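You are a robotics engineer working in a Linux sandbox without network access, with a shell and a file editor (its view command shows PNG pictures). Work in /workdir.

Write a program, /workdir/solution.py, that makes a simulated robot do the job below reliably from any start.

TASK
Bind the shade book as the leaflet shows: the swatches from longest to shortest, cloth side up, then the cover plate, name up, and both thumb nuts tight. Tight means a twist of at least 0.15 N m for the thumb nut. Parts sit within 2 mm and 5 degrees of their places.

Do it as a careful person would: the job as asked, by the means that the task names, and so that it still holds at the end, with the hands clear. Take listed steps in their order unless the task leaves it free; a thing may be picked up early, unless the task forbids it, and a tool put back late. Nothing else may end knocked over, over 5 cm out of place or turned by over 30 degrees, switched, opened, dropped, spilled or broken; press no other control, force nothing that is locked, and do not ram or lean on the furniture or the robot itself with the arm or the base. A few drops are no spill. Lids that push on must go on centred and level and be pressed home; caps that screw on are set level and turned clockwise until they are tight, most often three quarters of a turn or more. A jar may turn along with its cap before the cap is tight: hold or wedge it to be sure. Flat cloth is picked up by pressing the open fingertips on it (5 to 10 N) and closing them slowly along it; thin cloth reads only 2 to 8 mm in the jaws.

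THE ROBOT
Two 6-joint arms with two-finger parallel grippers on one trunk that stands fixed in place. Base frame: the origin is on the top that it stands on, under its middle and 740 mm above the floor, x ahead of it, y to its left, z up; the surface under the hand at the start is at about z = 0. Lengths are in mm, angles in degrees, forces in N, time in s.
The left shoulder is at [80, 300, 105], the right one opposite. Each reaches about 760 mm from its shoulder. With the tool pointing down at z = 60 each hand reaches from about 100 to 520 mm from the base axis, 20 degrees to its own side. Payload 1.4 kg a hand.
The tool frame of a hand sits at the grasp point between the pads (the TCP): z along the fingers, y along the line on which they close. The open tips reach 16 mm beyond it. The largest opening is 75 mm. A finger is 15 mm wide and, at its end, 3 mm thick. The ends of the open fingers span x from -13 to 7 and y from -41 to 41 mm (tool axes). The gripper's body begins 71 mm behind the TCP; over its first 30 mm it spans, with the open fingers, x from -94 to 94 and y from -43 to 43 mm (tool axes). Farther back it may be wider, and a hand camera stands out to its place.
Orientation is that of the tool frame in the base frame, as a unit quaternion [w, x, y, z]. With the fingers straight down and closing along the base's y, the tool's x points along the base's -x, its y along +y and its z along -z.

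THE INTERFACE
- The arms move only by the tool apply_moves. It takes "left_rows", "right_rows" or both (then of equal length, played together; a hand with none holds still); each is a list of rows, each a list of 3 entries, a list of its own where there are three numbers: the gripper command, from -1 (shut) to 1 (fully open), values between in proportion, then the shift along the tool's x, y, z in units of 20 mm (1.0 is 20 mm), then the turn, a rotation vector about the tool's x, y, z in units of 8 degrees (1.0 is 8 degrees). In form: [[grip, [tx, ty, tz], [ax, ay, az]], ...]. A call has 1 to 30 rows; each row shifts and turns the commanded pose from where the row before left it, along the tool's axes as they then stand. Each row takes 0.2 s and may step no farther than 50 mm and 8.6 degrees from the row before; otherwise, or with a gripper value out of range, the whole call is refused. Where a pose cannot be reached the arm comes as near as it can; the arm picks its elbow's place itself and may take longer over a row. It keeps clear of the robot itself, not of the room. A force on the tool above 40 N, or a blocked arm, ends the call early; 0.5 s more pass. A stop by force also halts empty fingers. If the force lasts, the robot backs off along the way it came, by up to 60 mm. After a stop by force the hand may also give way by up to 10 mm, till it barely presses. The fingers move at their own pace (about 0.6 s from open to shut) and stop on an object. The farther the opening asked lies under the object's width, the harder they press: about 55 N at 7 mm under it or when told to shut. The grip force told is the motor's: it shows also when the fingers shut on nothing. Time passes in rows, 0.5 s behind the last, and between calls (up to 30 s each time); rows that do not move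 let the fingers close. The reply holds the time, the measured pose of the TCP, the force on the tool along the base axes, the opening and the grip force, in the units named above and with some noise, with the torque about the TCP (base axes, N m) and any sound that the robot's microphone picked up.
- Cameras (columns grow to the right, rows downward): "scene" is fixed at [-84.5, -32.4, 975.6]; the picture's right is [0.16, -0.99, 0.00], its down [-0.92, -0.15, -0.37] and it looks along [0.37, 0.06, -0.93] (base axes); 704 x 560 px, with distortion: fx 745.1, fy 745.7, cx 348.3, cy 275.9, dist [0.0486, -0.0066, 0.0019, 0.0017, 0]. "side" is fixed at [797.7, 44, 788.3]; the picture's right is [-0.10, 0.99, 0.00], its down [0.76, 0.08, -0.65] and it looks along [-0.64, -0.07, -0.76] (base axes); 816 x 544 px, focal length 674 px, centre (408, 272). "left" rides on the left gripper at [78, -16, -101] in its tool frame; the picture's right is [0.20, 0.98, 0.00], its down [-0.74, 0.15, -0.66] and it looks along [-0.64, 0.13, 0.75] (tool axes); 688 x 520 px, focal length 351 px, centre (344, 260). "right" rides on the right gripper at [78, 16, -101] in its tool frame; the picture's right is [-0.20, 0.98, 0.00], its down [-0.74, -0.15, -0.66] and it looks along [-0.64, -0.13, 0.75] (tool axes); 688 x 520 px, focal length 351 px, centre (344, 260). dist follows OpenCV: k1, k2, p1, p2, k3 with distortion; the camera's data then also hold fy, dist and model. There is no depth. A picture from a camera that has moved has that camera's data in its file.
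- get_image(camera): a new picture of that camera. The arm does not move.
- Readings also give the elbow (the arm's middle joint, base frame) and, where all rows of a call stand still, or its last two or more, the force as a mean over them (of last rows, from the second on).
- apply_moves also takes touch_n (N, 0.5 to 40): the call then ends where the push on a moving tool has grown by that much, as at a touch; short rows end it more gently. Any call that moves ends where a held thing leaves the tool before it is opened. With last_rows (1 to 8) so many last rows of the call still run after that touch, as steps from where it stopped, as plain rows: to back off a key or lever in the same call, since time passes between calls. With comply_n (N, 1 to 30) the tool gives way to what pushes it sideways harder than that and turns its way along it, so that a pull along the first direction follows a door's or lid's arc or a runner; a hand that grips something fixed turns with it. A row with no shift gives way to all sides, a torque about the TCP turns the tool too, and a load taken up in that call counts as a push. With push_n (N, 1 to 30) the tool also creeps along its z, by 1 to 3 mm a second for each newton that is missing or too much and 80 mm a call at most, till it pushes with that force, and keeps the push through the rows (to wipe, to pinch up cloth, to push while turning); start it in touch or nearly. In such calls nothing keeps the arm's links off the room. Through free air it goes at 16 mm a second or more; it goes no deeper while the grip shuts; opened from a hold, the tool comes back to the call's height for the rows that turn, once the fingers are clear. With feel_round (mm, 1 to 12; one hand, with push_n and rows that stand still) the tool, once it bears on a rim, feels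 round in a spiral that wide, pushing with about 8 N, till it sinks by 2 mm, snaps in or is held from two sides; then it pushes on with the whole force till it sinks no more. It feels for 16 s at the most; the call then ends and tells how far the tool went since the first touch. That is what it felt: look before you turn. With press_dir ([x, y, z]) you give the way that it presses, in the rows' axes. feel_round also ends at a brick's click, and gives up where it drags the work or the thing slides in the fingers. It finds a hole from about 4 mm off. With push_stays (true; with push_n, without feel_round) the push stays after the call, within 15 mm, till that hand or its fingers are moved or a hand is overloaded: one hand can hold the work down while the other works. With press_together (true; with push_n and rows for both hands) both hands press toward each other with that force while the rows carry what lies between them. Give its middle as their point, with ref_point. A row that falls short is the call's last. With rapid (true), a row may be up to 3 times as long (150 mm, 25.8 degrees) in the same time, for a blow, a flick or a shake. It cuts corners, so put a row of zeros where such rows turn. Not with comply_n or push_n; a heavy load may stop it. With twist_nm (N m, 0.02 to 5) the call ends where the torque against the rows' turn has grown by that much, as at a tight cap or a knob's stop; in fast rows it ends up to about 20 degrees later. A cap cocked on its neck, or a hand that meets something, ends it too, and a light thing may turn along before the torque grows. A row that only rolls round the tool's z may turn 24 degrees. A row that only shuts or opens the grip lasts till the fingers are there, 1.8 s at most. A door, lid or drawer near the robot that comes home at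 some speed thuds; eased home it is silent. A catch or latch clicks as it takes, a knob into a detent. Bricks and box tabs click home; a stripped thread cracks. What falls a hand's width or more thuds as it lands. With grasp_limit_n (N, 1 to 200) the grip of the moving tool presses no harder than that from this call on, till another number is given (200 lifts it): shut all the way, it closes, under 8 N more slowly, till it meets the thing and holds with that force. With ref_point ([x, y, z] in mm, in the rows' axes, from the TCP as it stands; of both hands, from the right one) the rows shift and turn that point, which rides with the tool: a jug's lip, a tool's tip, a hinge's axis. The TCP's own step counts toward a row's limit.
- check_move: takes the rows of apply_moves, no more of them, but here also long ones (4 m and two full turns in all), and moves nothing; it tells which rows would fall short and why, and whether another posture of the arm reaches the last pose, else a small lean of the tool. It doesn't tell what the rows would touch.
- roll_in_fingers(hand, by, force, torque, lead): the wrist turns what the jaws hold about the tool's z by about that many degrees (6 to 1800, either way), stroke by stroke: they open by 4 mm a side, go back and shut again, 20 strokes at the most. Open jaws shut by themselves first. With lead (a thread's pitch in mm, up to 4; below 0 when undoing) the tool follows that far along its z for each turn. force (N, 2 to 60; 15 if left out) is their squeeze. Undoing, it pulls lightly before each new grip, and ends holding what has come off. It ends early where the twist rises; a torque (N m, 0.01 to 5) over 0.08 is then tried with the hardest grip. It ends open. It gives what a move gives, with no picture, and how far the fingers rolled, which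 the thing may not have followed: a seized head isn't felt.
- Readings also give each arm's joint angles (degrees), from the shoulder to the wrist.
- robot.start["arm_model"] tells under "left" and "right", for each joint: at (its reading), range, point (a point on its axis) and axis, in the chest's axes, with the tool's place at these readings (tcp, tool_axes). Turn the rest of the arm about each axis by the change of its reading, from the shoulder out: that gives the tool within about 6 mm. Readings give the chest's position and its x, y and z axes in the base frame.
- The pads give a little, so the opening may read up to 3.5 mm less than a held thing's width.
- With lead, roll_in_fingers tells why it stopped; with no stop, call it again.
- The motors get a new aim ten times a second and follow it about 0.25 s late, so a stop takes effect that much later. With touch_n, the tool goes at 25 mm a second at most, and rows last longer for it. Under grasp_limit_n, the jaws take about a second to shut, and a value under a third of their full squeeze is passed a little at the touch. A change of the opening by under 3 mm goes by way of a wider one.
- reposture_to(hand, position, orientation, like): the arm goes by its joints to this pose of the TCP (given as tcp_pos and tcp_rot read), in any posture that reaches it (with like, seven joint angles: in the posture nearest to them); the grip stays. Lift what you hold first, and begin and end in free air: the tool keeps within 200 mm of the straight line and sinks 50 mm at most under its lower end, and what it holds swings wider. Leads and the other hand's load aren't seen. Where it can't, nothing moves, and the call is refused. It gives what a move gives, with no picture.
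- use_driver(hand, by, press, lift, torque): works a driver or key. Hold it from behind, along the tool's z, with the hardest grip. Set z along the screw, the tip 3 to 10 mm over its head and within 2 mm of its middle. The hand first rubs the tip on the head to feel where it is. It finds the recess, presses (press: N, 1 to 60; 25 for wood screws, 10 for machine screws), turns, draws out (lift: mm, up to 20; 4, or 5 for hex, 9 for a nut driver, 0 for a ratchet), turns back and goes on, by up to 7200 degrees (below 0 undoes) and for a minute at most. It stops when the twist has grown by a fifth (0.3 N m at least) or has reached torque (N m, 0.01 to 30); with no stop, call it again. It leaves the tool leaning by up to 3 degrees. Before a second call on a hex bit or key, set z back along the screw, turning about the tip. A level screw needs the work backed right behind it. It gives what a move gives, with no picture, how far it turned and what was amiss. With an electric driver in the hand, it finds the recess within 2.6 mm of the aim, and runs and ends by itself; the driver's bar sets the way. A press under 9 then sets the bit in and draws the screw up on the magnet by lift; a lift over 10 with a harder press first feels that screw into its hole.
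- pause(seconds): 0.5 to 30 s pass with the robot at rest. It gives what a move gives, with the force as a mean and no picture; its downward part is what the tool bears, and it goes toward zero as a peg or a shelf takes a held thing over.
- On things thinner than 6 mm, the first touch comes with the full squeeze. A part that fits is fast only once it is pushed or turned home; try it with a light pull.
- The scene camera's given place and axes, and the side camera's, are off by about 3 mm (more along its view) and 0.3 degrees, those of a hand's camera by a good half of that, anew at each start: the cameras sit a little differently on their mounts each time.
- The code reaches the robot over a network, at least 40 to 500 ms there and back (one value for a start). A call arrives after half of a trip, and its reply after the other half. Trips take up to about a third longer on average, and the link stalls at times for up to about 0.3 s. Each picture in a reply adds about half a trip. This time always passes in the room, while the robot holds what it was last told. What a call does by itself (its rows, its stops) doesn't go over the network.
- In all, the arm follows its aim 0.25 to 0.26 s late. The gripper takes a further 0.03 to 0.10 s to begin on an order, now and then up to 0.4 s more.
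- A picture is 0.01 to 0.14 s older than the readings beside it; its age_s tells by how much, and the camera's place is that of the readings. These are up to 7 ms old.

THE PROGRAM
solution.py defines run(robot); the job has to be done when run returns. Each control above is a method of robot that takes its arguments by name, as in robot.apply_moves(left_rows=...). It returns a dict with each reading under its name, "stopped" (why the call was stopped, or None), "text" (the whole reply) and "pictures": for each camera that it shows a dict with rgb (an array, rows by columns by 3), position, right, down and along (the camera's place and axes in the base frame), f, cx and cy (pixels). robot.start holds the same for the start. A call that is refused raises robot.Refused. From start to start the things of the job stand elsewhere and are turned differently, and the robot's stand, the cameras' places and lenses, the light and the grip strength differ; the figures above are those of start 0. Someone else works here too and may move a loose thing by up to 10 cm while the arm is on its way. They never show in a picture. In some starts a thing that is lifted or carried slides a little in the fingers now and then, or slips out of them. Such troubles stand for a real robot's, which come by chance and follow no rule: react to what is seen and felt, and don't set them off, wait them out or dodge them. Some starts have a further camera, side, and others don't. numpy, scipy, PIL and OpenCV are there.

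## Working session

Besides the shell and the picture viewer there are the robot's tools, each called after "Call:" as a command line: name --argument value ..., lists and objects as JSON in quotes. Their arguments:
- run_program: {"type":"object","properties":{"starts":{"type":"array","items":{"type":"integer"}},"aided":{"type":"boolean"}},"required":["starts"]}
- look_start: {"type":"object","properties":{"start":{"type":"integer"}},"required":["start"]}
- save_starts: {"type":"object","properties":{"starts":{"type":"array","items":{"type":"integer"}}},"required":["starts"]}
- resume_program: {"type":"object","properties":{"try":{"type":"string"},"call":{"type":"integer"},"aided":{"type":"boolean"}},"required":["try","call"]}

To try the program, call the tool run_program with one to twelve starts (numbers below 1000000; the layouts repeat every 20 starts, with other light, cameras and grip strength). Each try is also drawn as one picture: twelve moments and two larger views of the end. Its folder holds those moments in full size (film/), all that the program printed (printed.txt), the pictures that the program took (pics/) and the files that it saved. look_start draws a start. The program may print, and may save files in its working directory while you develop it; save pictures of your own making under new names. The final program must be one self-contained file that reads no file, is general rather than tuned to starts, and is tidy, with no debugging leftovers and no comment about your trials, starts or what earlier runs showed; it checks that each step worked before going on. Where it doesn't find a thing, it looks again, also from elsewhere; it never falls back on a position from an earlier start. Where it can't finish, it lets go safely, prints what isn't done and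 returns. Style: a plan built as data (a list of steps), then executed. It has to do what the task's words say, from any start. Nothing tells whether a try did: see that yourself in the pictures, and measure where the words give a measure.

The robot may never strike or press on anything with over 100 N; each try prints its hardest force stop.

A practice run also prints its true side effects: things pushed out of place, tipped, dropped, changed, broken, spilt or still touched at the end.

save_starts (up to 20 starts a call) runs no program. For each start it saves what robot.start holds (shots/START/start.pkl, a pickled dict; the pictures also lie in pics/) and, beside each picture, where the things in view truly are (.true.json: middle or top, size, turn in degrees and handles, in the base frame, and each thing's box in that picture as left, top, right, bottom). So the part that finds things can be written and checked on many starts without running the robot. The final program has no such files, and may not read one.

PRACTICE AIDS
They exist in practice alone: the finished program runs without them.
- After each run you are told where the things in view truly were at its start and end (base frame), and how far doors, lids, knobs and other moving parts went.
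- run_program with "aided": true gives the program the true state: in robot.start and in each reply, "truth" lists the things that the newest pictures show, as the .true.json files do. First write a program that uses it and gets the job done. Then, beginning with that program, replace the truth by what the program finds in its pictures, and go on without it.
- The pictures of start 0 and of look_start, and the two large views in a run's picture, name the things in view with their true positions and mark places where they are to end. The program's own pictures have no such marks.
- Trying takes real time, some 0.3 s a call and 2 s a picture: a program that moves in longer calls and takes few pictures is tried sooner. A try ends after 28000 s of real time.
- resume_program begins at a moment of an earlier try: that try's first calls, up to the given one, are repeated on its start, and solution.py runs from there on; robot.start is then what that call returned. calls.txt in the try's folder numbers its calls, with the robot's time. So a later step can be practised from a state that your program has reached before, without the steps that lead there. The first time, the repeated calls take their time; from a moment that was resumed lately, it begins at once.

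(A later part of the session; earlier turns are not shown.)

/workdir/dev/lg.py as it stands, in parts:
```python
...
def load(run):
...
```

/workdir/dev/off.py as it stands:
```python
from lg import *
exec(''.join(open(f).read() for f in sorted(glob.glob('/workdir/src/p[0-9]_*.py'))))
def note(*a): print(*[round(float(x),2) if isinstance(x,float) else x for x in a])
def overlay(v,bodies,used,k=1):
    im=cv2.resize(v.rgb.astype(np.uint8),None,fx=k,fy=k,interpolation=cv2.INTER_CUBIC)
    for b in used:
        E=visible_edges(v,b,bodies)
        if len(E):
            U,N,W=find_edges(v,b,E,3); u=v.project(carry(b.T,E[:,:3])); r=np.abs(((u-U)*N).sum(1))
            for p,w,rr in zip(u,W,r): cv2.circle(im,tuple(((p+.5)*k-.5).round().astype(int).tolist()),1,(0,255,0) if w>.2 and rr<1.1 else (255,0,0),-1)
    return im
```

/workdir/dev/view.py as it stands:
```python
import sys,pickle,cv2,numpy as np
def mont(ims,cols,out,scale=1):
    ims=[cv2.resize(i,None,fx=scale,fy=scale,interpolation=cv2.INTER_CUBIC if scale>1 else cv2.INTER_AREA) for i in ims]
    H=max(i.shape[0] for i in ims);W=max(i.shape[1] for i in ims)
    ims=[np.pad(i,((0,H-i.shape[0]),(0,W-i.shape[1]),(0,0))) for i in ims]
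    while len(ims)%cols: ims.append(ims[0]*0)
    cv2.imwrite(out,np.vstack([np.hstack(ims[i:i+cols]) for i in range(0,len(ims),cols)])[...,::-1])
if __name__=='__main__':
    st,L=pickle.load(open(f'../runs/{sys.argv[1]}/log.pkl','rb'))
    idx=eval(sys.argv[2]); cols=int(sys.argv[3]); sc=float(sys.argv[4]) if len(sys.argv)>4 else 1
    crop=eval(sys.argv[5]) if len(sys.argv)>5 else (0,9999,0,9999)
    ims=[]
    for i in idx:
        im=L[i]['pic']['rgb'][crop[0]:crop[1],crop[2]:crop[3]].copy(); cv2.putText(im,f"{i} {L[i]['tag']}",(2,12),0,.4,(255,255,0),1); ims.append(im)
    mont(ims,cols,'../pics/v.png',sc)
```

```bash
cd /workdir; cut -c1-220 runs/016_start44/out.txt | head -150
```

```text
[200|p-1|0s] sweeps far [('right', 15, 120), ('right', 20, 120), ('right', 25, 120), ('right', 30, 120), ('left', 25, 100), ('left', 30, 120)]
[201|p0|0s] nut spot [ 326.35 -362.16    9.  ] 394.57
[202|p0|414s] resync [ 0.58  1.06 -1.3  -0.21 -0.77 -1.17]
[205|p1|419s]   look r  [ 307.5 -357.3   74.2] d [ 0.4  1.5 -0.2] [0.2 0.  0.1] sd [0.71 0.28 0.54] boa79/83
[205|p1|419s] nut 0.89 [ 326.89 -361.09    9.1 ] 0.03 -143.58
[206|p1|419s] grasp 9.24 right [ 326.89 -356.92   18.86] lean 15.0 heading -90.0 bank 0.0 pinch [-1.5  0.  10.5] 42.0 own 157.82568176365982 free 2.1835256055431573
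[209|p2|432s]   look r  [ 328.9 -345.8   51. ] d [0.8 0.3 0.3] [ 0.1 -0.   0. ] sd [0.28 0.36 0.33] boa59/64
[209|p2|432s] nut 0.96 [ 325.98 -361.73    9.08] 0.04 -128.38
[214|p2|441s] closing [-3.22  1.24  9.29]
[217|p3|444s]   look r  [ 329.2 -345.8   58.2] d [-0.5 -0.9 -0.1] [-0.1 -0.1 -0. ] sd [0.29 0.37 0.34] boa59/65
[217|p3|444s] nut 0.53 [ 406.96 -434.82    9.  ] 0.03 30.38
[220|p4|454s]   look r  [ 309.1 -355.2   75.6] d [0.5 0.6 0.2] [ 0.2 -0.   0. ] sd [0.68 0.28 0.51] boa75/80
[220|p4|454s] nut 0.77 [ 407.45 -433.6     8.86] 0.04 -6.98
[221|p4|454s] grasp 2.11 right [ 403.43 -432.53   18.61] lean 15.0 heading -15.0 bank 0.0 pinch [-1.5 -0.  10.5] 42.0 own 161.81686349187208 free 2.990354357435315
[223|p5|462s]   look r  [ 394.9 -428.    48.8] d [-0.1  0.5 -0.1] [0. 0. 0.] sd [0.82 0.26 0.66] boa45/56
[223|p5|462s] nut 0.79 [ 406.52 -432.91    9.67] 5.11 1.1
[224|p5|466s] closing [-0.01 -0.77 -0.49]
[227|p6|470s]   look r  [ 399.9 -429.9   29.4] d [-0.2 -0.5 -0.7] [-0.   0.1 -0.1] sd [0.81 0.26 0.61] boa33/37 held 0.92 [-1.5 -0.1 10. ] 19.4 gap 23.5
[230|p7|479s]   look r  [436.4 -23.4  85.1] d [-0.4 -0.7 -0.1] [-0.2 -0.  -0.1] sd [0.18 0.13 0.17] boa123/186 pos36/46 cov25/25 held 0.95 [-1.9 -0.  10. ] 16.0 gap 23.5
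[230|p7|479s] hover [-0.88  1.69 -0.  ] 11.2 [ 0.79 -2.39 36.58]
[236|p8|487s]   look r  [436.1 -21.9  85.4] d [-0.2  0.3  0.5] [-0. -0.  0.] sd [0.17 0.13 0.16] boa122/186 pos34/46 cov25/25 held 0.95 [-1.9 -0.  10. ] 16.0 gap 23.5
[236|p8|487s] hover [-0.53  0.25  0.  ] 11.52 [ 1.26 -2.39 36.44]
[243|p8|498s] in [-0.33  0.48 -3.23] [ 0.57 -0.5  36.56]
[244|p8|501s] started [-0.21  0.2   4.65]
[248|p8|513s] resync [-0.13 -0.47  1.75 -0.85 -0.31  0.09]
[251|p9|518s]   look r  [438.5 -23.8  93.3] d [-1.  -0.2  0.9] [-0.2 -0.2  0.1] sd [0.12 0.18 0.13] boa159/190 pos18/37 bla9/13 yel19/21 pin21/21 tea22/22 cov29/31
[251|p9|518s] book [-0.32  0.04  0.  ] 0.16
[251|p9|518s] on post 0.9 [ 0.1  -0.17  5.19] 0.06
[254|p9|528s] stroke 120.3 0.0 [ 0.16 -0.13  0.08] 22.5 [ 0.58 -1.   -3.7 ] [0. 0. 0.] [ 0.15  0.99 -1.05  1.08  0.69  0.59]
[258|p9|537s] STOP apply_moves stopped in row 5 (right hand): the torque grew by the amount asked; the commanded pose is now the measured one
[258|p9|537s] stroke 130.67 0.25 [-0.14  0.42 -0.04] 23.3 [-1.65  3.18 -0.34] [ 2.   -0.98  0.61] [0. 0. 0. 0. 0. 0.]
[261|p10|540s]   look r  [438.3 -21.7  97.1] d [ 1.   0.4 -0.8] [0.2 0.  0.1] sd [0.12 0.14 0.13] boa187/252 pos22/23 bla3/9 yel21/21 pin21/21 tea19/22 cov11/29
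[261|p10|540s] book [-0.55 -0.17  0.  ] 0.05
[261|p10|540s] on post 0.89 [-0.26  0.11  3.5 ] 0.21
[261|p10|540s] TROUBLE fasten ('far',) the far nut is stuck above the cover
[262|p10|547s] CHECKPOINT 262 clear
[262|p10|547s] sweeps far [('right', 15, 120), ('right', 20, 120), ('right', 25, 120), ('right', 30, 120), ('left', 25, 100), ('left', 30, 120)]
[264|p10|556s] resync [ 0.02 -0.68  1.42 -1.37  0.02  3.44]
[267|p11|560s]   look r  [441.4 -24.3  96. ] d [ 0.7 -0.7 -0.5] [ 0.1 -0.   0.1] sd [0.13 0.21 0.14] boa131/212 pos20/23 bla7/12 yel21/21 pin20/21 tea20/22 cov18/35
[267|p11|560s] book [-0.75 -0.26  0.  ] -0.06
[267|p11|560s] on post 0.82 [-0.11  0.12  4.19] 0.17
[270|p11|567s] stroke 155.51 -0.01 [-0.02 -0.02  0.07] 22.7 [-1.52 -1.23 -2.89] [0. 0. 0.] [ 0.15 -1.66  0.62 -1.04  0.95  0.97]
[274|p11|577s] stroke 275.23 0.0 [0.15 0.15 0.08] 23.8 [-1.81  0.22 -1.14] [1.24 0.74 0.74] [ 0.15  1.73 -1.91  1.41  1.31  0.95]
[278|p11|592s] stroke 395.04 -0.03 [ 0.03 -0.02  0.05] 22.0 [ 4.08 -2.8   0.85] [ 2.52 -1.26  0.31] [ 0.1   1.07 -0.2   0.63 -0.1   1.  ]
[282|p11|602s] STOP apply_moves stopped in row 4 (right hand): the torque grew by the amount asked; the commanded pose is now the measured one
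[282|p11|602s] stroke 401.42 0.25 [-0.08  0.28 -0.05] 23.0 [-1.21  2.46  1.08] [ 3.36 -2.34  0.41] [0. 0. 0. 0. 0. 0.]
[285|p12|605s]   look r  [436.6 -22.9 100.8] d [-0.3  1.5  0.1] [0.1 0.  0.1] sd [0.12 0.15 0.13] boa178/242 pos20/23 bla8/13 yel19/21 pin20/21 tea20/22 cov15/30
[285|p12|605s] book [-0.77 -0.58  0.  ] -0.03
[285|p12|605s] on post 0.87 [-0.2   0.23  3.11] 0.03
[285|p12|605s] TROUBLE fasten ('far',) the far nut is stuck above the cover
[286|p12|611s] CHECKPOINT 286 clear
[286|p12|611s] sweeps far [('right', 15, 120), ('right', 20, 120), ('right', 25, 120), ('right', 30, 120), ('left', 25, 100), ('left', 30, 120)]
[288|p12|620s] resync [ 0.25 -0.74  1.27 -1.64 -0.04  2.13]
[291|p13|624s]   look r  [440.6 -27.2  91.8] d [ 0.6 -0.8 -0.7] [0. 0. 0.] sd [0.12 0.21 0.13] boa147/211 pos22/23 bla8/13 yel19/21 pin21/21 tea18/22 cov22/34
[291|p13|624s] book [-0.81 -0.61  0.  ] -0.02
[291|p13|624s] on post 0.88 [-0.26  0.2   3.46] 0.02
[295|p13|632s] stroke 426.56 -0.03 [-0.03  0.06  0.05] 22.5 [-1.51 -1.73 -3.13] [0. 0. 0.] [ 0.23 -1.45  0.35 -0.89  0.86  0.67]
[299|p13|643s] stroke 546.59 0.02 [0.05 0.06 0.1 ] 23.9 [-2.39  0.79 -1.1 ] [1.29 0.49 0.76] [ 0.1   1.62 -1.63  1.04  1.52  0.64]
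[303|p13|652s] STOP apply_moves stopped in row 5 (right hand): the torque grew by the amount asked; the commanded pose is now the measured one
[303|p13|652s] stroke 560.17 0.25 [-0.01  0.19 -0.06] 22.6 [-0.13  3.47  1.68] [ 3.01 -0.88  0.66] [0. 0. 0. 0. 0. 0.]
[306|p14|655s]   look r  [435.8 -24.  100.7] d [-0.2  0.6  0.6] [-0. -0.  0.] sd [0.13 0.17 0.13] boa167/263 pos21/23 bla6/10 yel20/21 pin21/21 tea20/23 cov23/29
[306|p14|655s] book [-0.98 -0.92  0.  ] -0.03
[306|p14|655s] on post 0.86 [-0.22  0.12  3.59] 0.15
[306|p14|655s] TROUBLE fasten ('far',) the far nut is stuck above the cover
[307|p14|662s] CHECKPOINT 307 clear
[307|p14|662s] sweeps far [('right', 15, 120), ('right', 20, 120), ('right', 25, 120), ('right', 30, 120), ('left', 25, 100), ('left', 30, 120)]
[309|p14|671s] resync [ 0.14 -2.23  2.1  -2.7   0.08  4.01]
[312|p15|675s]   look r  [441.9 -26.2 101.2] d [ 0.6 -1.1  0.1] [ 0. -0. -0.] sd [0.13 0.18 0.14] boa176/224 pos18/23 bla8/12 yel20/21 pin21/21 tea21/22 cov25/36
[312|p15|675s] book [-1.2  -0.93  0.  ] -0.05
[312|p15|675s] on post 0.9 [-0.05  0.03  3.55] 0.02
[315|p15|682s] stroke 585.29 0.03 [ 0.09 -0.23  0.11] 23.9 [-1.5  -1.84 -2.93] [0. 0. 0.] [ 0.23 -1.49  0.52 -1.    0.86  0.68]
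[319|p15|692s] stroke 701.89 -0.03 [0.18 0.08 0.05] 22.5 [-2.65  1.18 -0.37] [1.25 0.76 0.07] [ 0.12  1.56 -1.17  0.69  1.67  0.68]
[323|p15|703s] STOP apply_moves stopped in row 5 (right hand): the torque grew by the amount asked; the commanded pose is now the measured one
[323|p15|703s] stroke 715.86 0.25 [-0.08  0.45 -0.06] 24.0 [0.17 2.49 1.31] [ 3.13 -0.09 -0.17] [0. 0. 0. 0. 0. 0.]
[326|p16|706s]   look r  [435.3 -25.6  99.8] d [-0.3  0.2  0.4] [-0.  -0.1  0. ] sd [0.13 0.14 0.12] boa216/267 pos20/23 bla4/9 yel19/20 pin20/21 tea23/23 cov15/28
[326|p16|706s] book [-1.23 -1.06  0.  ] -0.03
[326|p16|706s] on post 0.87 [-0.03  0.15  2.98] 0.08
[326|p16|706s] TROUBLE fasten ('far',) the far nut is stuck above the cover
[327|p16|712s] CHECKPOINT 327 clear
[327|p16|712s] sweeps far [('right', 15, 120), ('right', 20, 120), ('right', 25, 120), ('right', 30, 120), ('left', 25, 100), ('left', 30, 120)]
[329|p16|721s] resync [ 0.06 -0.74  1.82 -1.79 -0.04  3.11]
[332|p17|726s]   look r  [440.8 -25.3  95.2] d [-0.3 -0.2 -0.1] [ 0.  -0.1  0.1] sd [0.12 0.18 0.13] boa167/211 pos21/23 bla8/12 yel21/21 pin21/21 tea20/22 cov24/35
[332|p17|726s] book [-1.18 -1.11  0.  ] -0.03
[332|p17|726s] on post 0.89 [-0.03  0.15  3.02] 0.12
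[336|p17|734s] stroke 740.67 -0.02 [-0.03 -0.1   0.06] 23.1 [-0.65 -0.31 -3.13] [0. 0. 0.] [ 0.12 -1.59  0.53 -0.69  0.94  0.86]
[340|p17|744s] stroke 860.57 -0.02 [ 0.17 -0.25  0.06] 23.8 [-0.74  0.38 -1.5 ] [0.81 0.32 0.77] [ 0.09  1.46 -1.57  1.46  1.31  0.85]
[344|p17|754s] STOP apply_moves stopped in row 5 (right hand): the torque grew by the amount asked; the commanded pose is now the measured one
[344|p17|754s] stroke 874.34 0.25 [-0.08  0.39 -0.04] 22.3 [-0.41  4.04  0.62] [ 1.76 -1.28  1.04] [0. 0. 0. 0. 0. 0.]
[347|p18|757s]   look r  [436.1 -23.6 100.5] d [ 0.2 -0.1  0.3] [ 0.1 -0.1 -0. ] sd [0.14 0.14 0.12] boa200/278 pos14/23 yel12/16 pin21/21 tea23/23 cov27/32
[347|p18|757s] book [-1.15 -1.13  0.  ] -0.01
[347|p18|757s] on post 0.89 [-0.04  0.22  2.6 ] 0.04
[347|p18|757s] TROUBLE fasten ('far',) the far nut is stuck above the cover
[348|p18|763s] CHECKPOINT 348 clear
[348|p18|763s] sweeps far [('right', 15, 120), ('right', 20, 120), ('right', 25, 120), ('right', 30, 120), ('left', 25, 100), ('left', 30, 120)]
[350|p18|772s] resync [ 0.26 -0.52  1.38 -1.56  0.08  2.52]
[353|p19|777s]   look r  [438.4 -29.3  84.2] d [ 0.3 -1.1 -1.2] [ 0.  -0.   0.1] sd [0.11 0.21 0.12] boa150/196 pos17/23 bla7/13 yel20/21 pin20/21 tea19/22 cov26/32
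[353|p19|777s] book [-1.17 -0.96  0.  ] -0.05
[353|p19|777s] on post 0.89 [0.06 0.1  2.39] 0.21
[358|p19|785s] STOP apply_moves stopped in row 4 (right hand): the torque grew by the amount asked; the commanded pose is now the measured one
[358|p19|785s] stroke 879.2 0.25 [-0.11  0.46 -0.05] 23.8 [ 0.84 -0.72  1.78] [0. 0. 0.] [0. 0. 0. 0. 0. 0.]
[361|p20|788s]   look r  [439.7 -27.2 100.5] d [0.5 0.1 1.1] [ 0.  -0.1 -0.2] sd [0.26 0.28 0.35] boa186/238 pos3/23 bla1/13 yel6/21 pin6/21 tea5/22 cov11/37
[361|p20|788s] book [-1.16 -1.16  0.  ] -0.19
[361|p20|788s] on post 0.24 [ 0.17 -0.08  3.41] 0.02
[361|p20|788s] TROUBLE fasten ('far',) the far nut is stuck above the cover
[362|p20|794s] CHECKPOINT 362 clear
[362|p20|794s] sweeps far [('right', 15, 120), ('right', 20, 120), ('right', 25, 120), ('right', 30, 120), ('left', 25, 100), ('left', 30, 120)]
[364|p20|804s] resync [-0.07 -1.02  0.82 -1.36 -0.13  1.93]
[367|p21|808s]   look r  [437.4 -26.7  91.8] d [-1.  -0.5 -0.2] [-0.1  0.   0.1] sd [0.26 0.32 0.36] boa162/198 pos3/23 bla2/14 yel7/21 pin7/21 tea5/22 cov8/34
[367|p21|808s] book [ 0.89 -1.07  0.  ] -0.25
[367|p21|808s] on post 0.86 [0.01 0.08 3.09] 0.22
[371|p21|816s] stroke 903.98 0.03 [-0.15  0.2   0.1 ] 23.4 [0.2  1.48 1.3 ] [0. 0. 0.] [-0.04 -1.08  0.65 -0.51  0.81  0.73]
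[375|p21|827s] stroke 1020.47 -0.04 [-0.06  0.17  0.04] 22.3 [-0.46  0.34  0.59] [ 1.56  0.16 -0.31] [ 0.1   1.54 -1.01  0.92  0.93  0.88]
[379|p21|837s] STOP apply_moves stopped in row 5 (right hand): the torque grew by the amount asked; the commanded pose is now the measured one
[379|p21|837s] stroke 1029.97 0.25 [-0.06  0.24 -0.1 ] 23.5 [-2.59  1.68  2.39] [ 3.39 -0.34 -0.62] [0. 0. 0. 0. 0. 0.]
[382|p22|840s]   look r  [438.2 -24.2 102.3] d [ 0.8  1.4 -0.8] [0.2 0.1 0.1] sd [0.13 0.17 0.14] boa185/265 pos22/23 bla7/11 yel20/21 pin21/21 tea19/22 cov16/32
[382|p22|840s] book [ 0.57 -1.25  0.  ] -0.24
[382|p22|840s] on post 0.78 [-0.38  0.32  2.05] 0.11
[382|p22|840s] TROUBLE fasten ('far',) the far nut is stuck above the cover
[383|p22|846s] CHECKPOINT 383 clear
[383|p22|846s] sweeps far [('right', 15, 120), ('right', 20, 120), ('right', 25, 120), ('right', 30, 120), ('left', 25, 100), ('left', 30, 120)]
[385|p22|855s] resync [ 0.13 -1.42  1.36 -1.47 -0.12  2.08]
[388|p23|860s]   look r  [441.2 -27.2  90.9] d [ 0.6 -0.9 -0.9] [0. 0. 0.] sd [0.12 0.2  0.13] boa148/212 pos20/23 bla8/13 yel20/21 pin19/21 tea20/22 cov16/35
[388|p23|860s] book [ 0.44 -1.05  0.  ] -0.17
[388|p23|860s] on post 0.77 [-0.27  0.16  2.3 ] 0.07
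[392|p23|868s] stroke 1054.94 0.01 [-0.03 -0.17  0.08] 23.5 [-1.24 -1.   -0.39] [0. 0. 0.] [ 0.19 -1.12  0.37 -0.81  0.98  0.82]
[396|p23|878s] stroke 1174.77 -0.02 [ 0.   -0.21  0.06] 23.8 [-0.91  0.51 -0.23] [0.86 0.54 0.28] [ 0.19  1.8  -1.64  1.4   1.33  0.91]
[400|p23|887s] STOP apply_moves stopped in row 5 (right hand): the torque grew by the amount asked; the commanded pose is now the measured one
[400|p23|887s] stroke 1183.73 0.25 [-0.07  0.43 -0.06] 22.1 [-1.68  3.09  0.59] [ 2.86 -0.7   0.53] [0. 0. 0. 0. 0. 0.]
[403|p24|890s]   look r  [438.2 -22.9  98.9] d [ 0.5  1.  -0.4] [0.2 0.1 0.1] sd [0.13 0.16 0.13] boa159/240 pos21/23 bla6/11 yel13/21 pin20/21 tea22/22 cov17/30
[403|p24|890s] book [ 0.25 -1.13  0.  ] -0.16
[403|p24|890s] on post 0.81 [-0.47  0.21  1.39] 0.14
[403|p24|890s] CHECKPOINT 403 ('fasten', 'far')
[403|p24|890s] sweeps near [('right', 15, 120), ('right', 20, 120), ('right', 25, 120), ('right', 30, 120), ('left', 15, 120), ('left', 20, 120), ('left', 25, 120), ('left', 30, 120)]
[413|p27|919s] resync [ 8.63  2.84 -2.38 -4.45 -0.08 -0.82]
[416|p28|921s]   look l UNSURE [ 189.2 -248.5  132. ] d [-0.9  0.3 -1.4] [ 0.1  0.2 -0.1] sd [1.03 1.02 0.97] boa50/132
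[416|p28|921s] nut spot [  95.23 -387.72    9.  ] 757.34
[420|p28|938s] resync [-5.25 -5.42  7.26 -1.83  0.62 -1.42]
[423|p29|942s]   look r UNSURE [ 107.7 -417.3   69.5] d [ 1.2 -0.3  0.3] [ 0.  -0.1 -0.1] sd [0.57 0.51 0.97] boa20/20
[423|p29|942s] nut 0.95 [  98.48 -371.54    9.94] 8.61 -4.88
[423|p29|942s] TROUBLE fasten ('near',) no hand can get at the nut
[424|p29|956s] CHECKPOINT 424 clear
[424|p29|956s] sweeps near [('right', 15, 120), ('right', 20, 120), ('right', 25, 120), ('right', 30, 120), ('left', 15, 120), ('left', 20, 120), ('left', 25, 120), ('left', 30, 120)]
[433|p32|978s] resync [ 84.23  23.04 -17.98 -22.25   1.32 -17.82]
[436|p33|983s]   look l UNSURE [ 150.1 -229.9  180.5] d [-1.2  0.4 -1.9] [ 0.2  0.2 -0.1] sd [1.01 1.17 1.12] boa48/115
[436|p33|983s] nut spot [ 105.29 -391.05    9.  ] 244.16
[440|p34|999s]   look r UNSURE [ 119.3 -419.5   68.6] d [-0.   0.1  0. ] [ 0. -0.  0.] sd [1.04 0.49 1.  ] boa13/22
[440|p34|999s] nut 0.98 [  97.89 -371.82   10.24] 11.55 -11.03
[440|p34|999s] TROUBLE fasten ('near',) no hand can get at the nut
[441|p34|1012s] CHECKPOINT 441 clear
[441|p34|1012s] sweeps near [('right', 15, 120), ('right', 20, 120), ('right', 25, 120), ('right', 30, 120), ('left', 15, 120), ('left', 20, 120), ('left', 25, 120), ('left', 30, 120)]
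```

View /workdir/runs/016_start44/film.png

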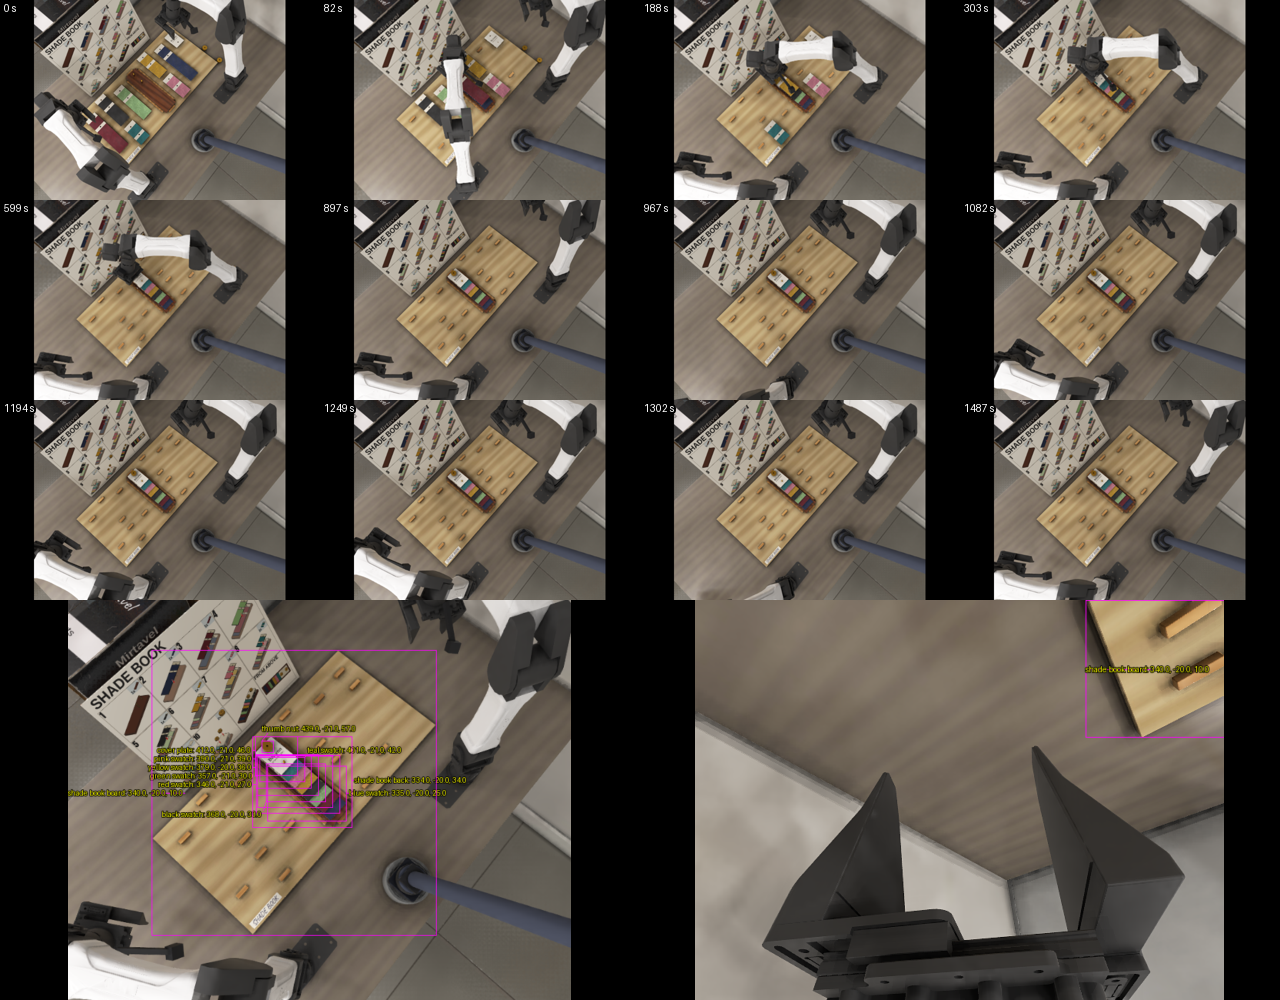

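```bash
cd /workdir; tail -5 runs/016_start44/out.txt | cut -c1-200; cat dev/mv.py; cd dev; python3 mv.py 016_start44 "(206,218)"; cat mc1.txt | tail -5
```

```text
[589|p78|1483s]   look l  [428.  174.6 163.2] d [-0.3  0.3  0.6] [-0.  -0.1  0. ] sd [0.39 0.41 0.33] boa182/185
[589|p78|1483s] TROUBLE fasten ('near',) no loose nut is in sight
[590|p78|1487s] CHECKPOINT 590 clear
[590|p78|1487s] CHECKPOINT 590 clear
[590|p78|1487s] real 1669.09 cpu 154.46
from off import *
def moves(run):
    M,L=pickle.load(open(f'/workdir/runs/{run}/log.pkl','rb'))
    return M
def chain(run,side):
    S=pickle.load(open(sorted(glob.glob(f'/workdir/runs/{run}/state_*.pkl'))[0],'rb'))['start']
    return Chain(S['arm_model'][side],np.array(S['chest position']))
if __name__=='__main__':
    run=sys.argv[1]; a,b=eval(sys.argv[2]); prev={}
    for n,name,k,r in moves(run):
        side='left' if 'left_rows' in k else 'right'
        q=np.array(r[side+'_joint angles'])[Chain.JOINTS]
        if a<=n<=b:
            print(n,side[0],len(k.get(side+'_rows',[])),round(r['t'],1),np.array(r[side+'_tcp_pos']),'q',q,'dq',q-prev.get(side,q),'F',np.array(r[side+'_ft_force']),'M',np.array(r[side+'_ft_torque']),r[side+'_finger_gap'],r['stopped'] or '')
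        prev[side]=q
207 r 30 430.3 [ 329.2 -348.1   54.1] q [-10.2  -0.1 119.8  55.5 104.5  78.2] dq [ 3.2  7.4 -2.2  5.8 14.4 79.8] F [-0.2  0.4 -3.1] M [-0.03  0.04 -0.01] 41.9 
208 r 4 432.0 [ 329.4 -348.1   52.2] q [-10.1   0.2 119.9  55.3 104.5  78.2] dq [ 0.1  0.3  0.1 -0.2  0.   0. ] F [-1.  -0.5 -0.5] M [ 0.02 -0.04 -0.02] 41.9 
210 r 7 435.0 [ 325.2 -354.4   27.9] q [-12.    2.1 123.7  49.9 103.7  75.4] dq [-1.9  1.9  3.8 -5.4 -0.8 -2.8] F [-0.7  2.7 12.7] M [ 0.05 -0.15 -0.02] 41.9 
211 r 7 437.3 [ 325.2 -354.4   27.8] q [-12.    2.1 123.8  49.9 103.7  75.5] dq [0.  0.  0.1 0.  0.  0.1] F [-1.7  2.1 13.8] M [ 0.04 -0.19  0.08] 41.9 
212 r 3 438.7 [ 325.3 -353.3   27.9] q [-11.8   2.7 123.2  50.5 103.6  75.5] dq [ 0.2  0.6 -0.6  0.6 -0.1  0. ] F [-5.   0.9 10.4] M [ 0.03 -0.24  0.  ] 41.9 
213 r 1 439.7 [ 325.4 -353.7   27.7] q [-11.9   3.3 122.5  51.2 103.5  75.4] dq [-0.1  0.6 -0.7  0.7 -0.1 -0.1] F [-4.3 -0.3 13.8] M [ 0.06 -0.28  0.01] 41.9 
214 r 1 440.9 [ 325.4 -353.8   27.6] q [-12.    3.8 122.   51.7 103.5  75.4] dq [-0.1  0.5 -0.5  0.5  0.   0. ] F [-4.9  1.5 17.1] M [ 0.04 -0.37 -0.02] 41.8 
215 r 1 442.3 [ 332.3 -353.    27.2] q [-12.    4.4 121.6  50.6 102.8  75.4] dq [ 0.   0.6 -0.4 -1.1 -0.7  0. ] F [-1.2  0.6 16.4] M [ 0.07  0.03 -0.04] 0.0 
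216 r 5 444.1 [ 330.6 -347.2   59.4] q [-10.4   1.5 116.9  58.5 103.7  77.2] dq [ 1.6 -2.9 -4.7  7.9  0.9  1.8] F [-0.4 -1.6 -2.5] M [ 0.02 -0.02  0.06] 42.2 
218 r 30 452.3 [ 311.  -358.9   81.1] q [-13.   -8.8 122.3  49.2  89.9  -1.6] dq [ -2.6 -10.3   5.4  -9.3 -13.8 -78.8] F [-0.1  0.2 -1.8] M [ 0.02  0.05 -0.05] 74.9 
        berth [ 256.44 -122.05   29.75] 15 42 tilt 0 0s 0s
(476, -211, np.int64(90), 95) 23 grasp 149.6 right [ 475.43 -204.48   31.69] lean 30.0 heading -85.0 bank 0.0 pinch [-1.5 -0.  10.5] 42.0 own 188.72878633813218 free 1.7387445681859859
        berth [ 320.83 -265.37   30.15] -44 -76 tilt 16 2s 0s
(118, -285, np.int64(90), 7) 12 grasp 237.27 right [ 123.63 -283.4    23.5 ] lean -32.0 heading -8.0 bank -12.0 pinch [-1.5  0.  12.5] 42.0 own 12.446389255255532 free 0.07304484310959225
        berth [ 251.9  -126.17   28.  ] 48 42 tilt 7 4s 0s
```

```bash
cd /workdir/dev; cat lg.py; python3 lg.py 016_start44 "[1,2,3,29]" 2 0.9; sed -n 150,400p ../runs/016_start44/out.txt | cut -c1-200
```

```text
import pickle,json,time,sys,glob,os
import cv2, numpy as np
from view import mont
np.set_printoptions(precision=2,suppress=True,linewidth=220)
def load(run):
    d=f'/workdir/runs/{run}'; _,L=pickle.load(open(d+'/log.pkl','rb'))
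    F=sorted(f for f in glob.glob(d+'/pics/*.png'))
    for l in L: l['file']=None
    F=sorted((f for f in F if not os.path.basename(f).startswith('000')),key=lambda f:int(os.path.basename(f).split('_')[0]))
    F=F[len(F)-len(L):] if len(F)>len(L) else F
    for l,f in zip(L,F):
        assert l['cam'] in os.path.basename(f),(l['tag'],f); l['file']=f
    return L
def img(l): return cv2.imread(l['file'])[...,::-1].copy()
def pic(l): return dict(l['pic'],rgb=img(l))
if __name__=='__main__':
    L=load(sys.argv[1]); idx=eval(sys.argv[2]); cols=int(sys.argv[3]); sc=float(sys.argv[4]) if len(sys.argv)>4 else 1
    crop=eval(sys.argv[5]) if len(sys.argv)>5 else (0,9999,0,9999)
    ims=[]
    for i in idx:
        im=img(L[i])[crop[0]:crop[1],crop[2]:crop[3]].copy(); cv2.putText(im,f"p{i}",(2,12),0,.45,(255,0,255),1); ims.append(im)
    mont(ims,cols,'/workdir/pics/v.png',sc)
[441|p34|1012s] sweeps near [('right', 15, 120), ('right', 20, 120), ('right', 25, 120), ('right', 30, 120), ('left', 15, 120), ('left', 20, 120), ('left', 25, 120), ('left', 30, 120)]
[450|p37|1038s] resync [  5.93  19.84 -23.58   8.65   0.62  -3.52]
[453|p38|1040s]   look l UNSURE [ 153.1 -229.3  181.8] d [-1.2  0.4 -1.7] [ 0.2  0.2 -0.1] sd [1.   1.14 1.13] boa43/108
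[453|p38|1040s] nut spot [ 101.68 -391.      9.  ] 384.65
[457|p39|1056s]   look r UNSURE [ 114.5 -420.2   69.2] d [-0.  -0.3 -0. ] [-0.  0. -0.] sd [1.05 0.5  1.  ] boa12/20
[457|p39|1056s] nut 0.99 [  97.82 -371.45   10.06] 10.78 -13.02
[457|p39|1056s] TROUBLE fasten ('near',) no hand can get at the nut
[458|p39|1070s] CHECKPOINT 458 clear
[458|p39|1070s] sweeps near [('right', 15, 120), ('right', 20, 120), ('right', 25, 120), ('right', 30, 120), ('left', 15, 120), ('left', 20, 120), ('left', 25, 120), ('left', 30, 120)]
[467|p42|1094s] resync [  5.83  20.14 -23.18   7.75   1.82  -2.32]
[470|p43|1096s]   look l UNSURE [ 147.7 -229.6  186.2] d [-0.9  0.4 -1.4] [ 0.1  0.2 -0.1] sd [1.01 1.2  1.17] boa30/95
[470|p43|1096s] nut spot [ 102.68 -388.75    9.  ] 330.74
[474|p44|1112s]   look r UNSURE [ 116.9 -419.    70.1] d [0.  0.2 0. ] [ 0. -0.  0.] sd [1.05 0.5  1.  ] boa13/22
[474|p44|1112s] nut 0.99 [  97.77 -371.91   10.22] 11.19 -7.97
[474|p44|1112s] TROUBLE fasten ('near',) no hand can get at the nut
[475|p44|1126s] CHECKPOINT 475 clear
[475|p44|1126s] sweeps near [('right', 15, 120), ('right', 20, 120), ('right', 25, 120), ('right', 30, 120), ('left', 15, 120), ('left', 20, 120), ('left', 25, 120), ('left', 30, 120)]
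[484|p47|1150s] resync [  5.23  20.04 -22.78   7.05   2.42  -1.12]
[487|p48|1152s]   look l UNSURE [ 141.5 -231.1  187.5] d [-1.   0.4 -1.6] [ 0.2  0.3 -0.1] sd [1.05 1.22 1.21] boa15/73
[487|p48|1152s] nut spot [ 102.49 -385.09    9.  ] 356.24
[491|p49|1168s]   look r UNSURE [ 117.  -415.2   70.1] d [-0.  -0.6 -0.1] [-0.  0. -0.] sd [1.04 0.48 1.  ] boa13/22
[491|p49|1168s] nut 0.98 [  98.03 -371.45   10.24] 10.81 -2.28
[491|p49|1168s] TROUBLE fasten ('near',) no hand can get at the nut
[492|p49|1182s] CHECKPOINT 492 clear
[492|p49|1182s] sweeps near [('right', 15, 120), ('right', 20, 120), ('right', 25, 120), ('right', 30, 120), ('left', 15, 120), ('left', 20, 120), ('left', 25, 120), ('left', 30, 120)]
[501|p52|1206s] resync [  5.13  19.64 -21.78   6.05   3.02  -0.02]
[504|p53|1208s]   look l UNSURE [ 140. -228.  186.] d [-1.   0.4 -1.5] [ 0.1  0.2 -0.1] sd [1.06 1.23 1.2 ] boa15/74
[504|p53|1208s] nut spot [ 100.47 -384.37    9.  ] 458.64
[508|p54|1224s]   look r UNSURE [ 114.  -414.2   70.7] d [-0.  -0.3 -0. ] [-0.  0. -0.] sd [1.04 0.49 1.  ] boa13/23
[508|p54|1224s] nut 0.97 [  98.44 -371.63    9.12] 0.03 -23.97
[508|p54|1224s] TROUBLE fasten ('near',) no hand can get at the nut
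[509|p54|1237s] CHECKPOINT 509 clear
[509|p54|1237s] sweeps near [('right', 15, 120), ('right', 20, 120), ('right', 25, 120), ('right', 30, 120), ('left', 15, 120), ('left', 20, 120), ('left', 25, 120), ('left', 30, 120)]
[518|p57|1261s] resync [  4.83  19.14 -20.18   4.55   3.62   0.78]
[521|p58|1263s]   look l UNSURE [ 135.6 -234.2  191. ] d [ 0.2 -0.1  0.1] [-0. -0.  0.] sd [0.79 1.28 1.42] boa3/54
[521|p58|1263s] nut spot [ 102.7 -382.5    9. ] 294.69
[525|p59|1279s]   look r UNSURE [ 116.6 -411.1   69. ] d [-0.  -0.1 -0. ] [-0. -0.  0.] sd [1.04 0.48 1.  ] boa13/23
[525|p59|1279s] nut 0.98 [  98.18 -371.93    9.11] 0.04 -32.37
[525|p59|1279s] TROUBLE fasten ('near',) no hand can get at the nut
[526|p59|1292s] CHECKPOINT 526 clear
[526|p59|1292s] sweeps near [('right', 15, 120), ('right', 20, 120), ('right', 25, 120), ('right', 30, 120), ('left', 15, 120), ('left', 20, 120), ('left', 25, 120), ('left', 30, 120)]
[536|p62|1313s] resync [ 92.53  -0.96  26.52 -34.15  17.02 -13.22]
[539|p63|1318s]   look l UNSURE [ 152.4 -240.5  184.2] d [ 0.1 -0.1  0.2] [-0. -0.  0.] sd [1.12 1.24 1.27] boa4/71
[543|p64|1332s]   look r  [ 224.4 -448.8  162.5] d [0.  1.  0.3] [ 0.2 -0.1  0. ] sd [1.05 0.71 0.91] boa30/31
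[545|p65|1338s]   look r  [ 405.5 -407.   161.2] d [-0.5  0.3  0.1] [ 0.2 -0.1 -0.1] sd [0.61 0.55 0.73] boa63/65
[547|p66|1343s]   look r  [ 244.4 -292.3  164. ] d [-0.1  0.8  0.3] [0.2 0.1 0.1] sd [0.26 0.36 0.37] boa209/218
[550|p66|1360s] resync [  9.11  17.14 -22.54   9.25   5.63   1.11]
[553|p67|1365s]   look l UNSURE [ 188.5 -129.3  137.8] d [ 0.3 -0.2  0. ] [-0. -0.  0.] sd [0.64 1.02 1.02] boa4/87
[553|p67|1365s] nut spot [  94.56 -378.93    9.  ] 179.06
[557|p68|1382s]   look r  [ 123.1 -113.   142.9] d [-0.5 -1.1 -0.4] [ 0.1  0.1 -0.3] sd [0.31 0.4  0.5 ] boa187/414 pos13/27 blu13/23 red21/23 gre16/21 bla10/16 yel19/21 pin20/23 tea20/23 cov25/26
[559|p69|1388s]   look r  [ 284.9 -135.7  160.7] d [ 1.4  1.  -0.6] [ 0.   0.2 -0.2] sd [0.25 0.24 0.28] boa206/321 pos14/23 blu14/23 red13/23 gre16/23 bla12/23 yel20/23 pin11/11 tea12/12 cov21/22
[561|p70|1393s]   look r  [ 427.2 -175.1  159.9] d [-0.6  0.1 -0. ] [ 0.  -0.   0.1] sd [0.38 0.39 0.17] boa196/198 pos3/23 cov13/17
[563|p70|1403s] resync [ 8.06  4.23 -2.3  -4.35 -0.04 -0.08]
[565|p71|1404s]   look r  [186.4 250.9 141.2] d [-1.2 -0.9 -2.2] [-0.2 -0.2  0.1] sd [0.38 0.68 0.54] boa88/99
[569|p72|1418s]   look l UNSURE [225.4 450.7 163.7] d [0. 0. 0.] [0. 0. 0.] sd [1.51 1.44 1.25] 
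[570|p72|1424s] resync [-0.05 -0.1  -0.9   0.14 -0.06  0.15]
[573|p73|1428s]   look l  [406.8 406.9 163.4] d [ 0.6 -0.8  0.6] [-0.1 -0.1  0. ] sd [1.04 0.7  0.99] boa24/25
[575|p74|1434s]   look l  [244.8 291.6 165.8] d [0.2 0.3 0.7] [-0.1  0.1  0.1] sd [0.24 0.33 0.47] boa231/236
[578|p74|1451s] resync [ 8.78  0.8   3.52 -7.04 -0.97  1.2 ]
[581|p75|1456s]   look r  [193.9 132.8 148. ] d [-0.  -0.1 -0.9] [-0.1 -0.2 -0. ] sd [0.42 0.5  0.55] boa104/110
[585|p76|1472s]   look l  [136.   70.8 162. ] d [ 1.6 -0.5 -1. ] [ 0.5 -0.1  0.1] sd [0.21 0.36 0.47] boa348/367 blu7/23 red5/23 gre17/23 bla3/9 tea4/9
[587|p77|1478s]   look l  [284.2 134.8 164.7] d [-0.   0.6  0.5] [ 0.1 -0.  -0.1] sd [0.18 0.24 0.24] boa250/280 pos1/11 blu0/23 red6/23 gre8/23 bla1/23 yel7/23 pin5/12 cov7/11
[589|p78|1483s]   look l  [428.  174.6 163.2] d [-0.3  0.3  0.6] [-0.  -0.1  0. ] sd [0.39 0.41 0.33] boa182/185
[589|p78|1483s] TROUBLE fasten ('near',) no loose nut is in sight
[590|p78|1487s] CHECKPOINT 590 clear
[590|p78|1487s] CHECKPOINT 590 clear
[590|p78|1487s] real 1669.09 cpu 154.46
```

View /workdir/pics/v.png

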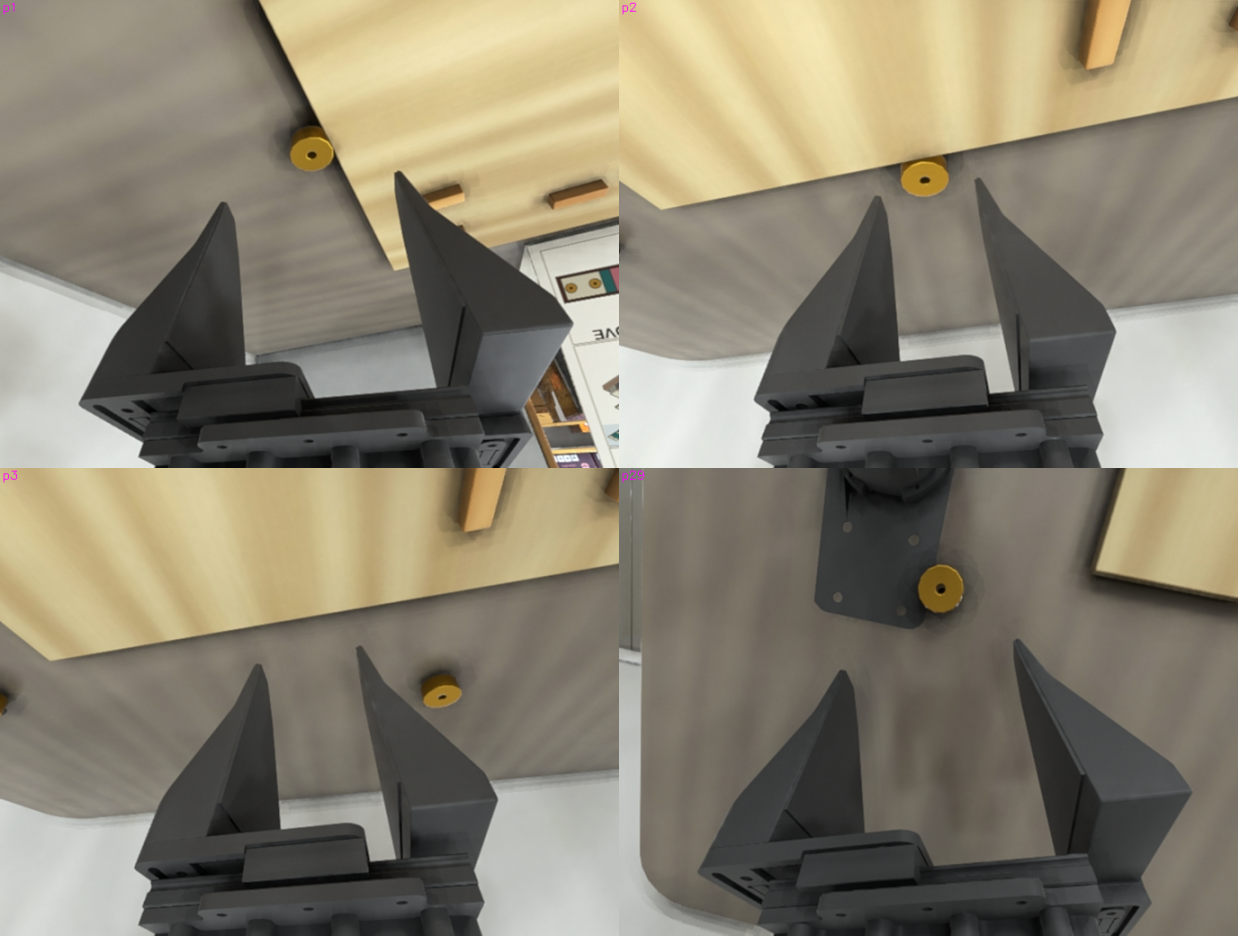

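```bash
cd /workdir/dev; cat off.py; python3 - <<'E'
from off import *
import lg
L=lg.load('016_start44')
for i in (0,1,2,3,4):
    print(i,[(t['name'],t.get('middle'),t.get('turn')) for t in L[i]['truth'] if 'nut' in t['name']])
E
python3 mv.py 016_start44 "(408,420)" | cut -c1-200;  grep -c grasp mc1.txt; grep FAIL mc1.txt
```

```text
from lg import *
exec(''.join(open(f).read() for f in sorted(glob.glob('/workdir/src/p[0-9]_*.py'))))
def note(*a): print(*[round(float(x),2) if isinstance(x,float) else x for x in a])
def overlay(v,bodies,used,k=1):
    im=cv2.resize(v.rgb.astype(np.uint8),None,fx=k,fy=k,interpolation=cv2.INTER_CUBIC)
    for b in used:
        E=visible_edges(v,b,bodies)
        if len(E):
            U,N,W=find_edges(v,b,E,3); u=v.project(carry(b.T,E[:,:3])); r=np.abs(((u-U)*N).sum(1))
            for p,w,rr in zip(u,W,r): cv2.circle(im,tuple(((p+.5)*k-.5).round().astype(int).tolist()),1,(0,255,0) if w>.2 and rr<1.1 else (255,0,0),-1)
    return im
0 [('thumb nut', None, None), ('thumb nut', None, None)]
1 [('thumb nut', None, None), ('thumb nut', None, None)]
2 [('thumb nut', None, None), ('thumb nut', None, None)]
3 [('thumb nut', None, None), ('thumb nut', None, None)]
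4 [('thumb nut', None, None), ('thumb nut', None, None)]
409 r 9 905.1 [ 382.5 -333.   137. ] q [-5.5 11.5 88.3 69.9 89.6 -4.2] dq [41.3 -2.2  4.3 -1.7 -0.6 -1.3] F [ 5.1 -1.7  1.9] M [-0.01  0.03 -0.07] 42.1 
410 l 10 907.9 [360.1 327.4 138.5] q [-4.7  9.5 90.4 73.  91.1  1.2] dq [43.1  1.2 -0.8  0.  -0.8 -1.3] F [-2.3  0.   0.1] M [-0.05  0.02 -0.01] 74.6 
412 l 30 917.7 [ 197.  -241.6  129.1] q [75.6 44.8 46.  52.9 89.3  0.5] dq [ 80.3  35.3 -44.4 -20.1  -1.8  -0.7] F [-1.5 12.7 -3.6] M [-0.42  0.23 -0.05] 74.9 
413 l 14 918.7 [ 197.6 -242.4  129.5] q [75.5 45.2 45.3 53.2 89.4  0.5] dq [-0.1  0.4 -0.7  0.3  0.1  0. ] F [ 0.2  6.6 -3.2] M [-0.07  0.13  0.06] 75.0 
414 r 0 919.8 [ 381.9 -331.8  137.1] q [-5.3 11.3 88.5 69.8 89.6 -4.2] dq [ 0.2 -0.2  0.2 -0.1  0.   0. ] F [ 4.1 -0.5  1.2] M [ 0.03  0.05 -0.01] 42.1 
415 l 16 920.8 [ 197.9 -242.2  129.9] q [75.5 45.1 45.3 53.2 89.4  0.4] dq [ 0.  -0.1  0.   0.   0.  -0.1] F [ 0.4  1.9 -0.4] M [-0.13  0.05 -0.01] 75.0 
417 l 30 928.5 [323.3 487.4 178.4] q [-33.7  12.9  77.2  79.8  93.4  -0.5] dq [-109.2  -32.2   31.9   26.6    4.    -0.9] F [4.1 2.4 2.5] M [-0.04 -0.08  0.06] 75.3 
418 l 3 930.0 [295.6 502.8 180.7] q [-38.8  11.6  78.2  81.5  93.4  -0.4] dq [-5.1 -1.3  1.   1.7  0.   0.1] F [3.4 1.8 2.8] M [ 0.03 -0.06  0.01] 75.3 
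419 r 30 937.0 [ 128.3 -446.3   70.5] q [-64.1  13.5 113.6  81.   90.6  -0.5] dq [-58.8   2.2  25.1  11.2   1.    3.7] F [-0.6  1.1  1.1] M [-0.04 -0.05  0.01] 75.0 
420 r 1 938.0 [ 128.6 -446.2   70.6] q [-64.1  13.5 113.6  81.   90.6  -0.5] dq [0. 0. 0. 0. 0. 0.] F [-0.8 -0.3  0.4] M [ 0.02 -0.02  0.02] 75.0 
119
(120, -413, np.int64(180), 347) 5 FAIL the right hand has no way past [ 132. -434.   98.] 3s
```

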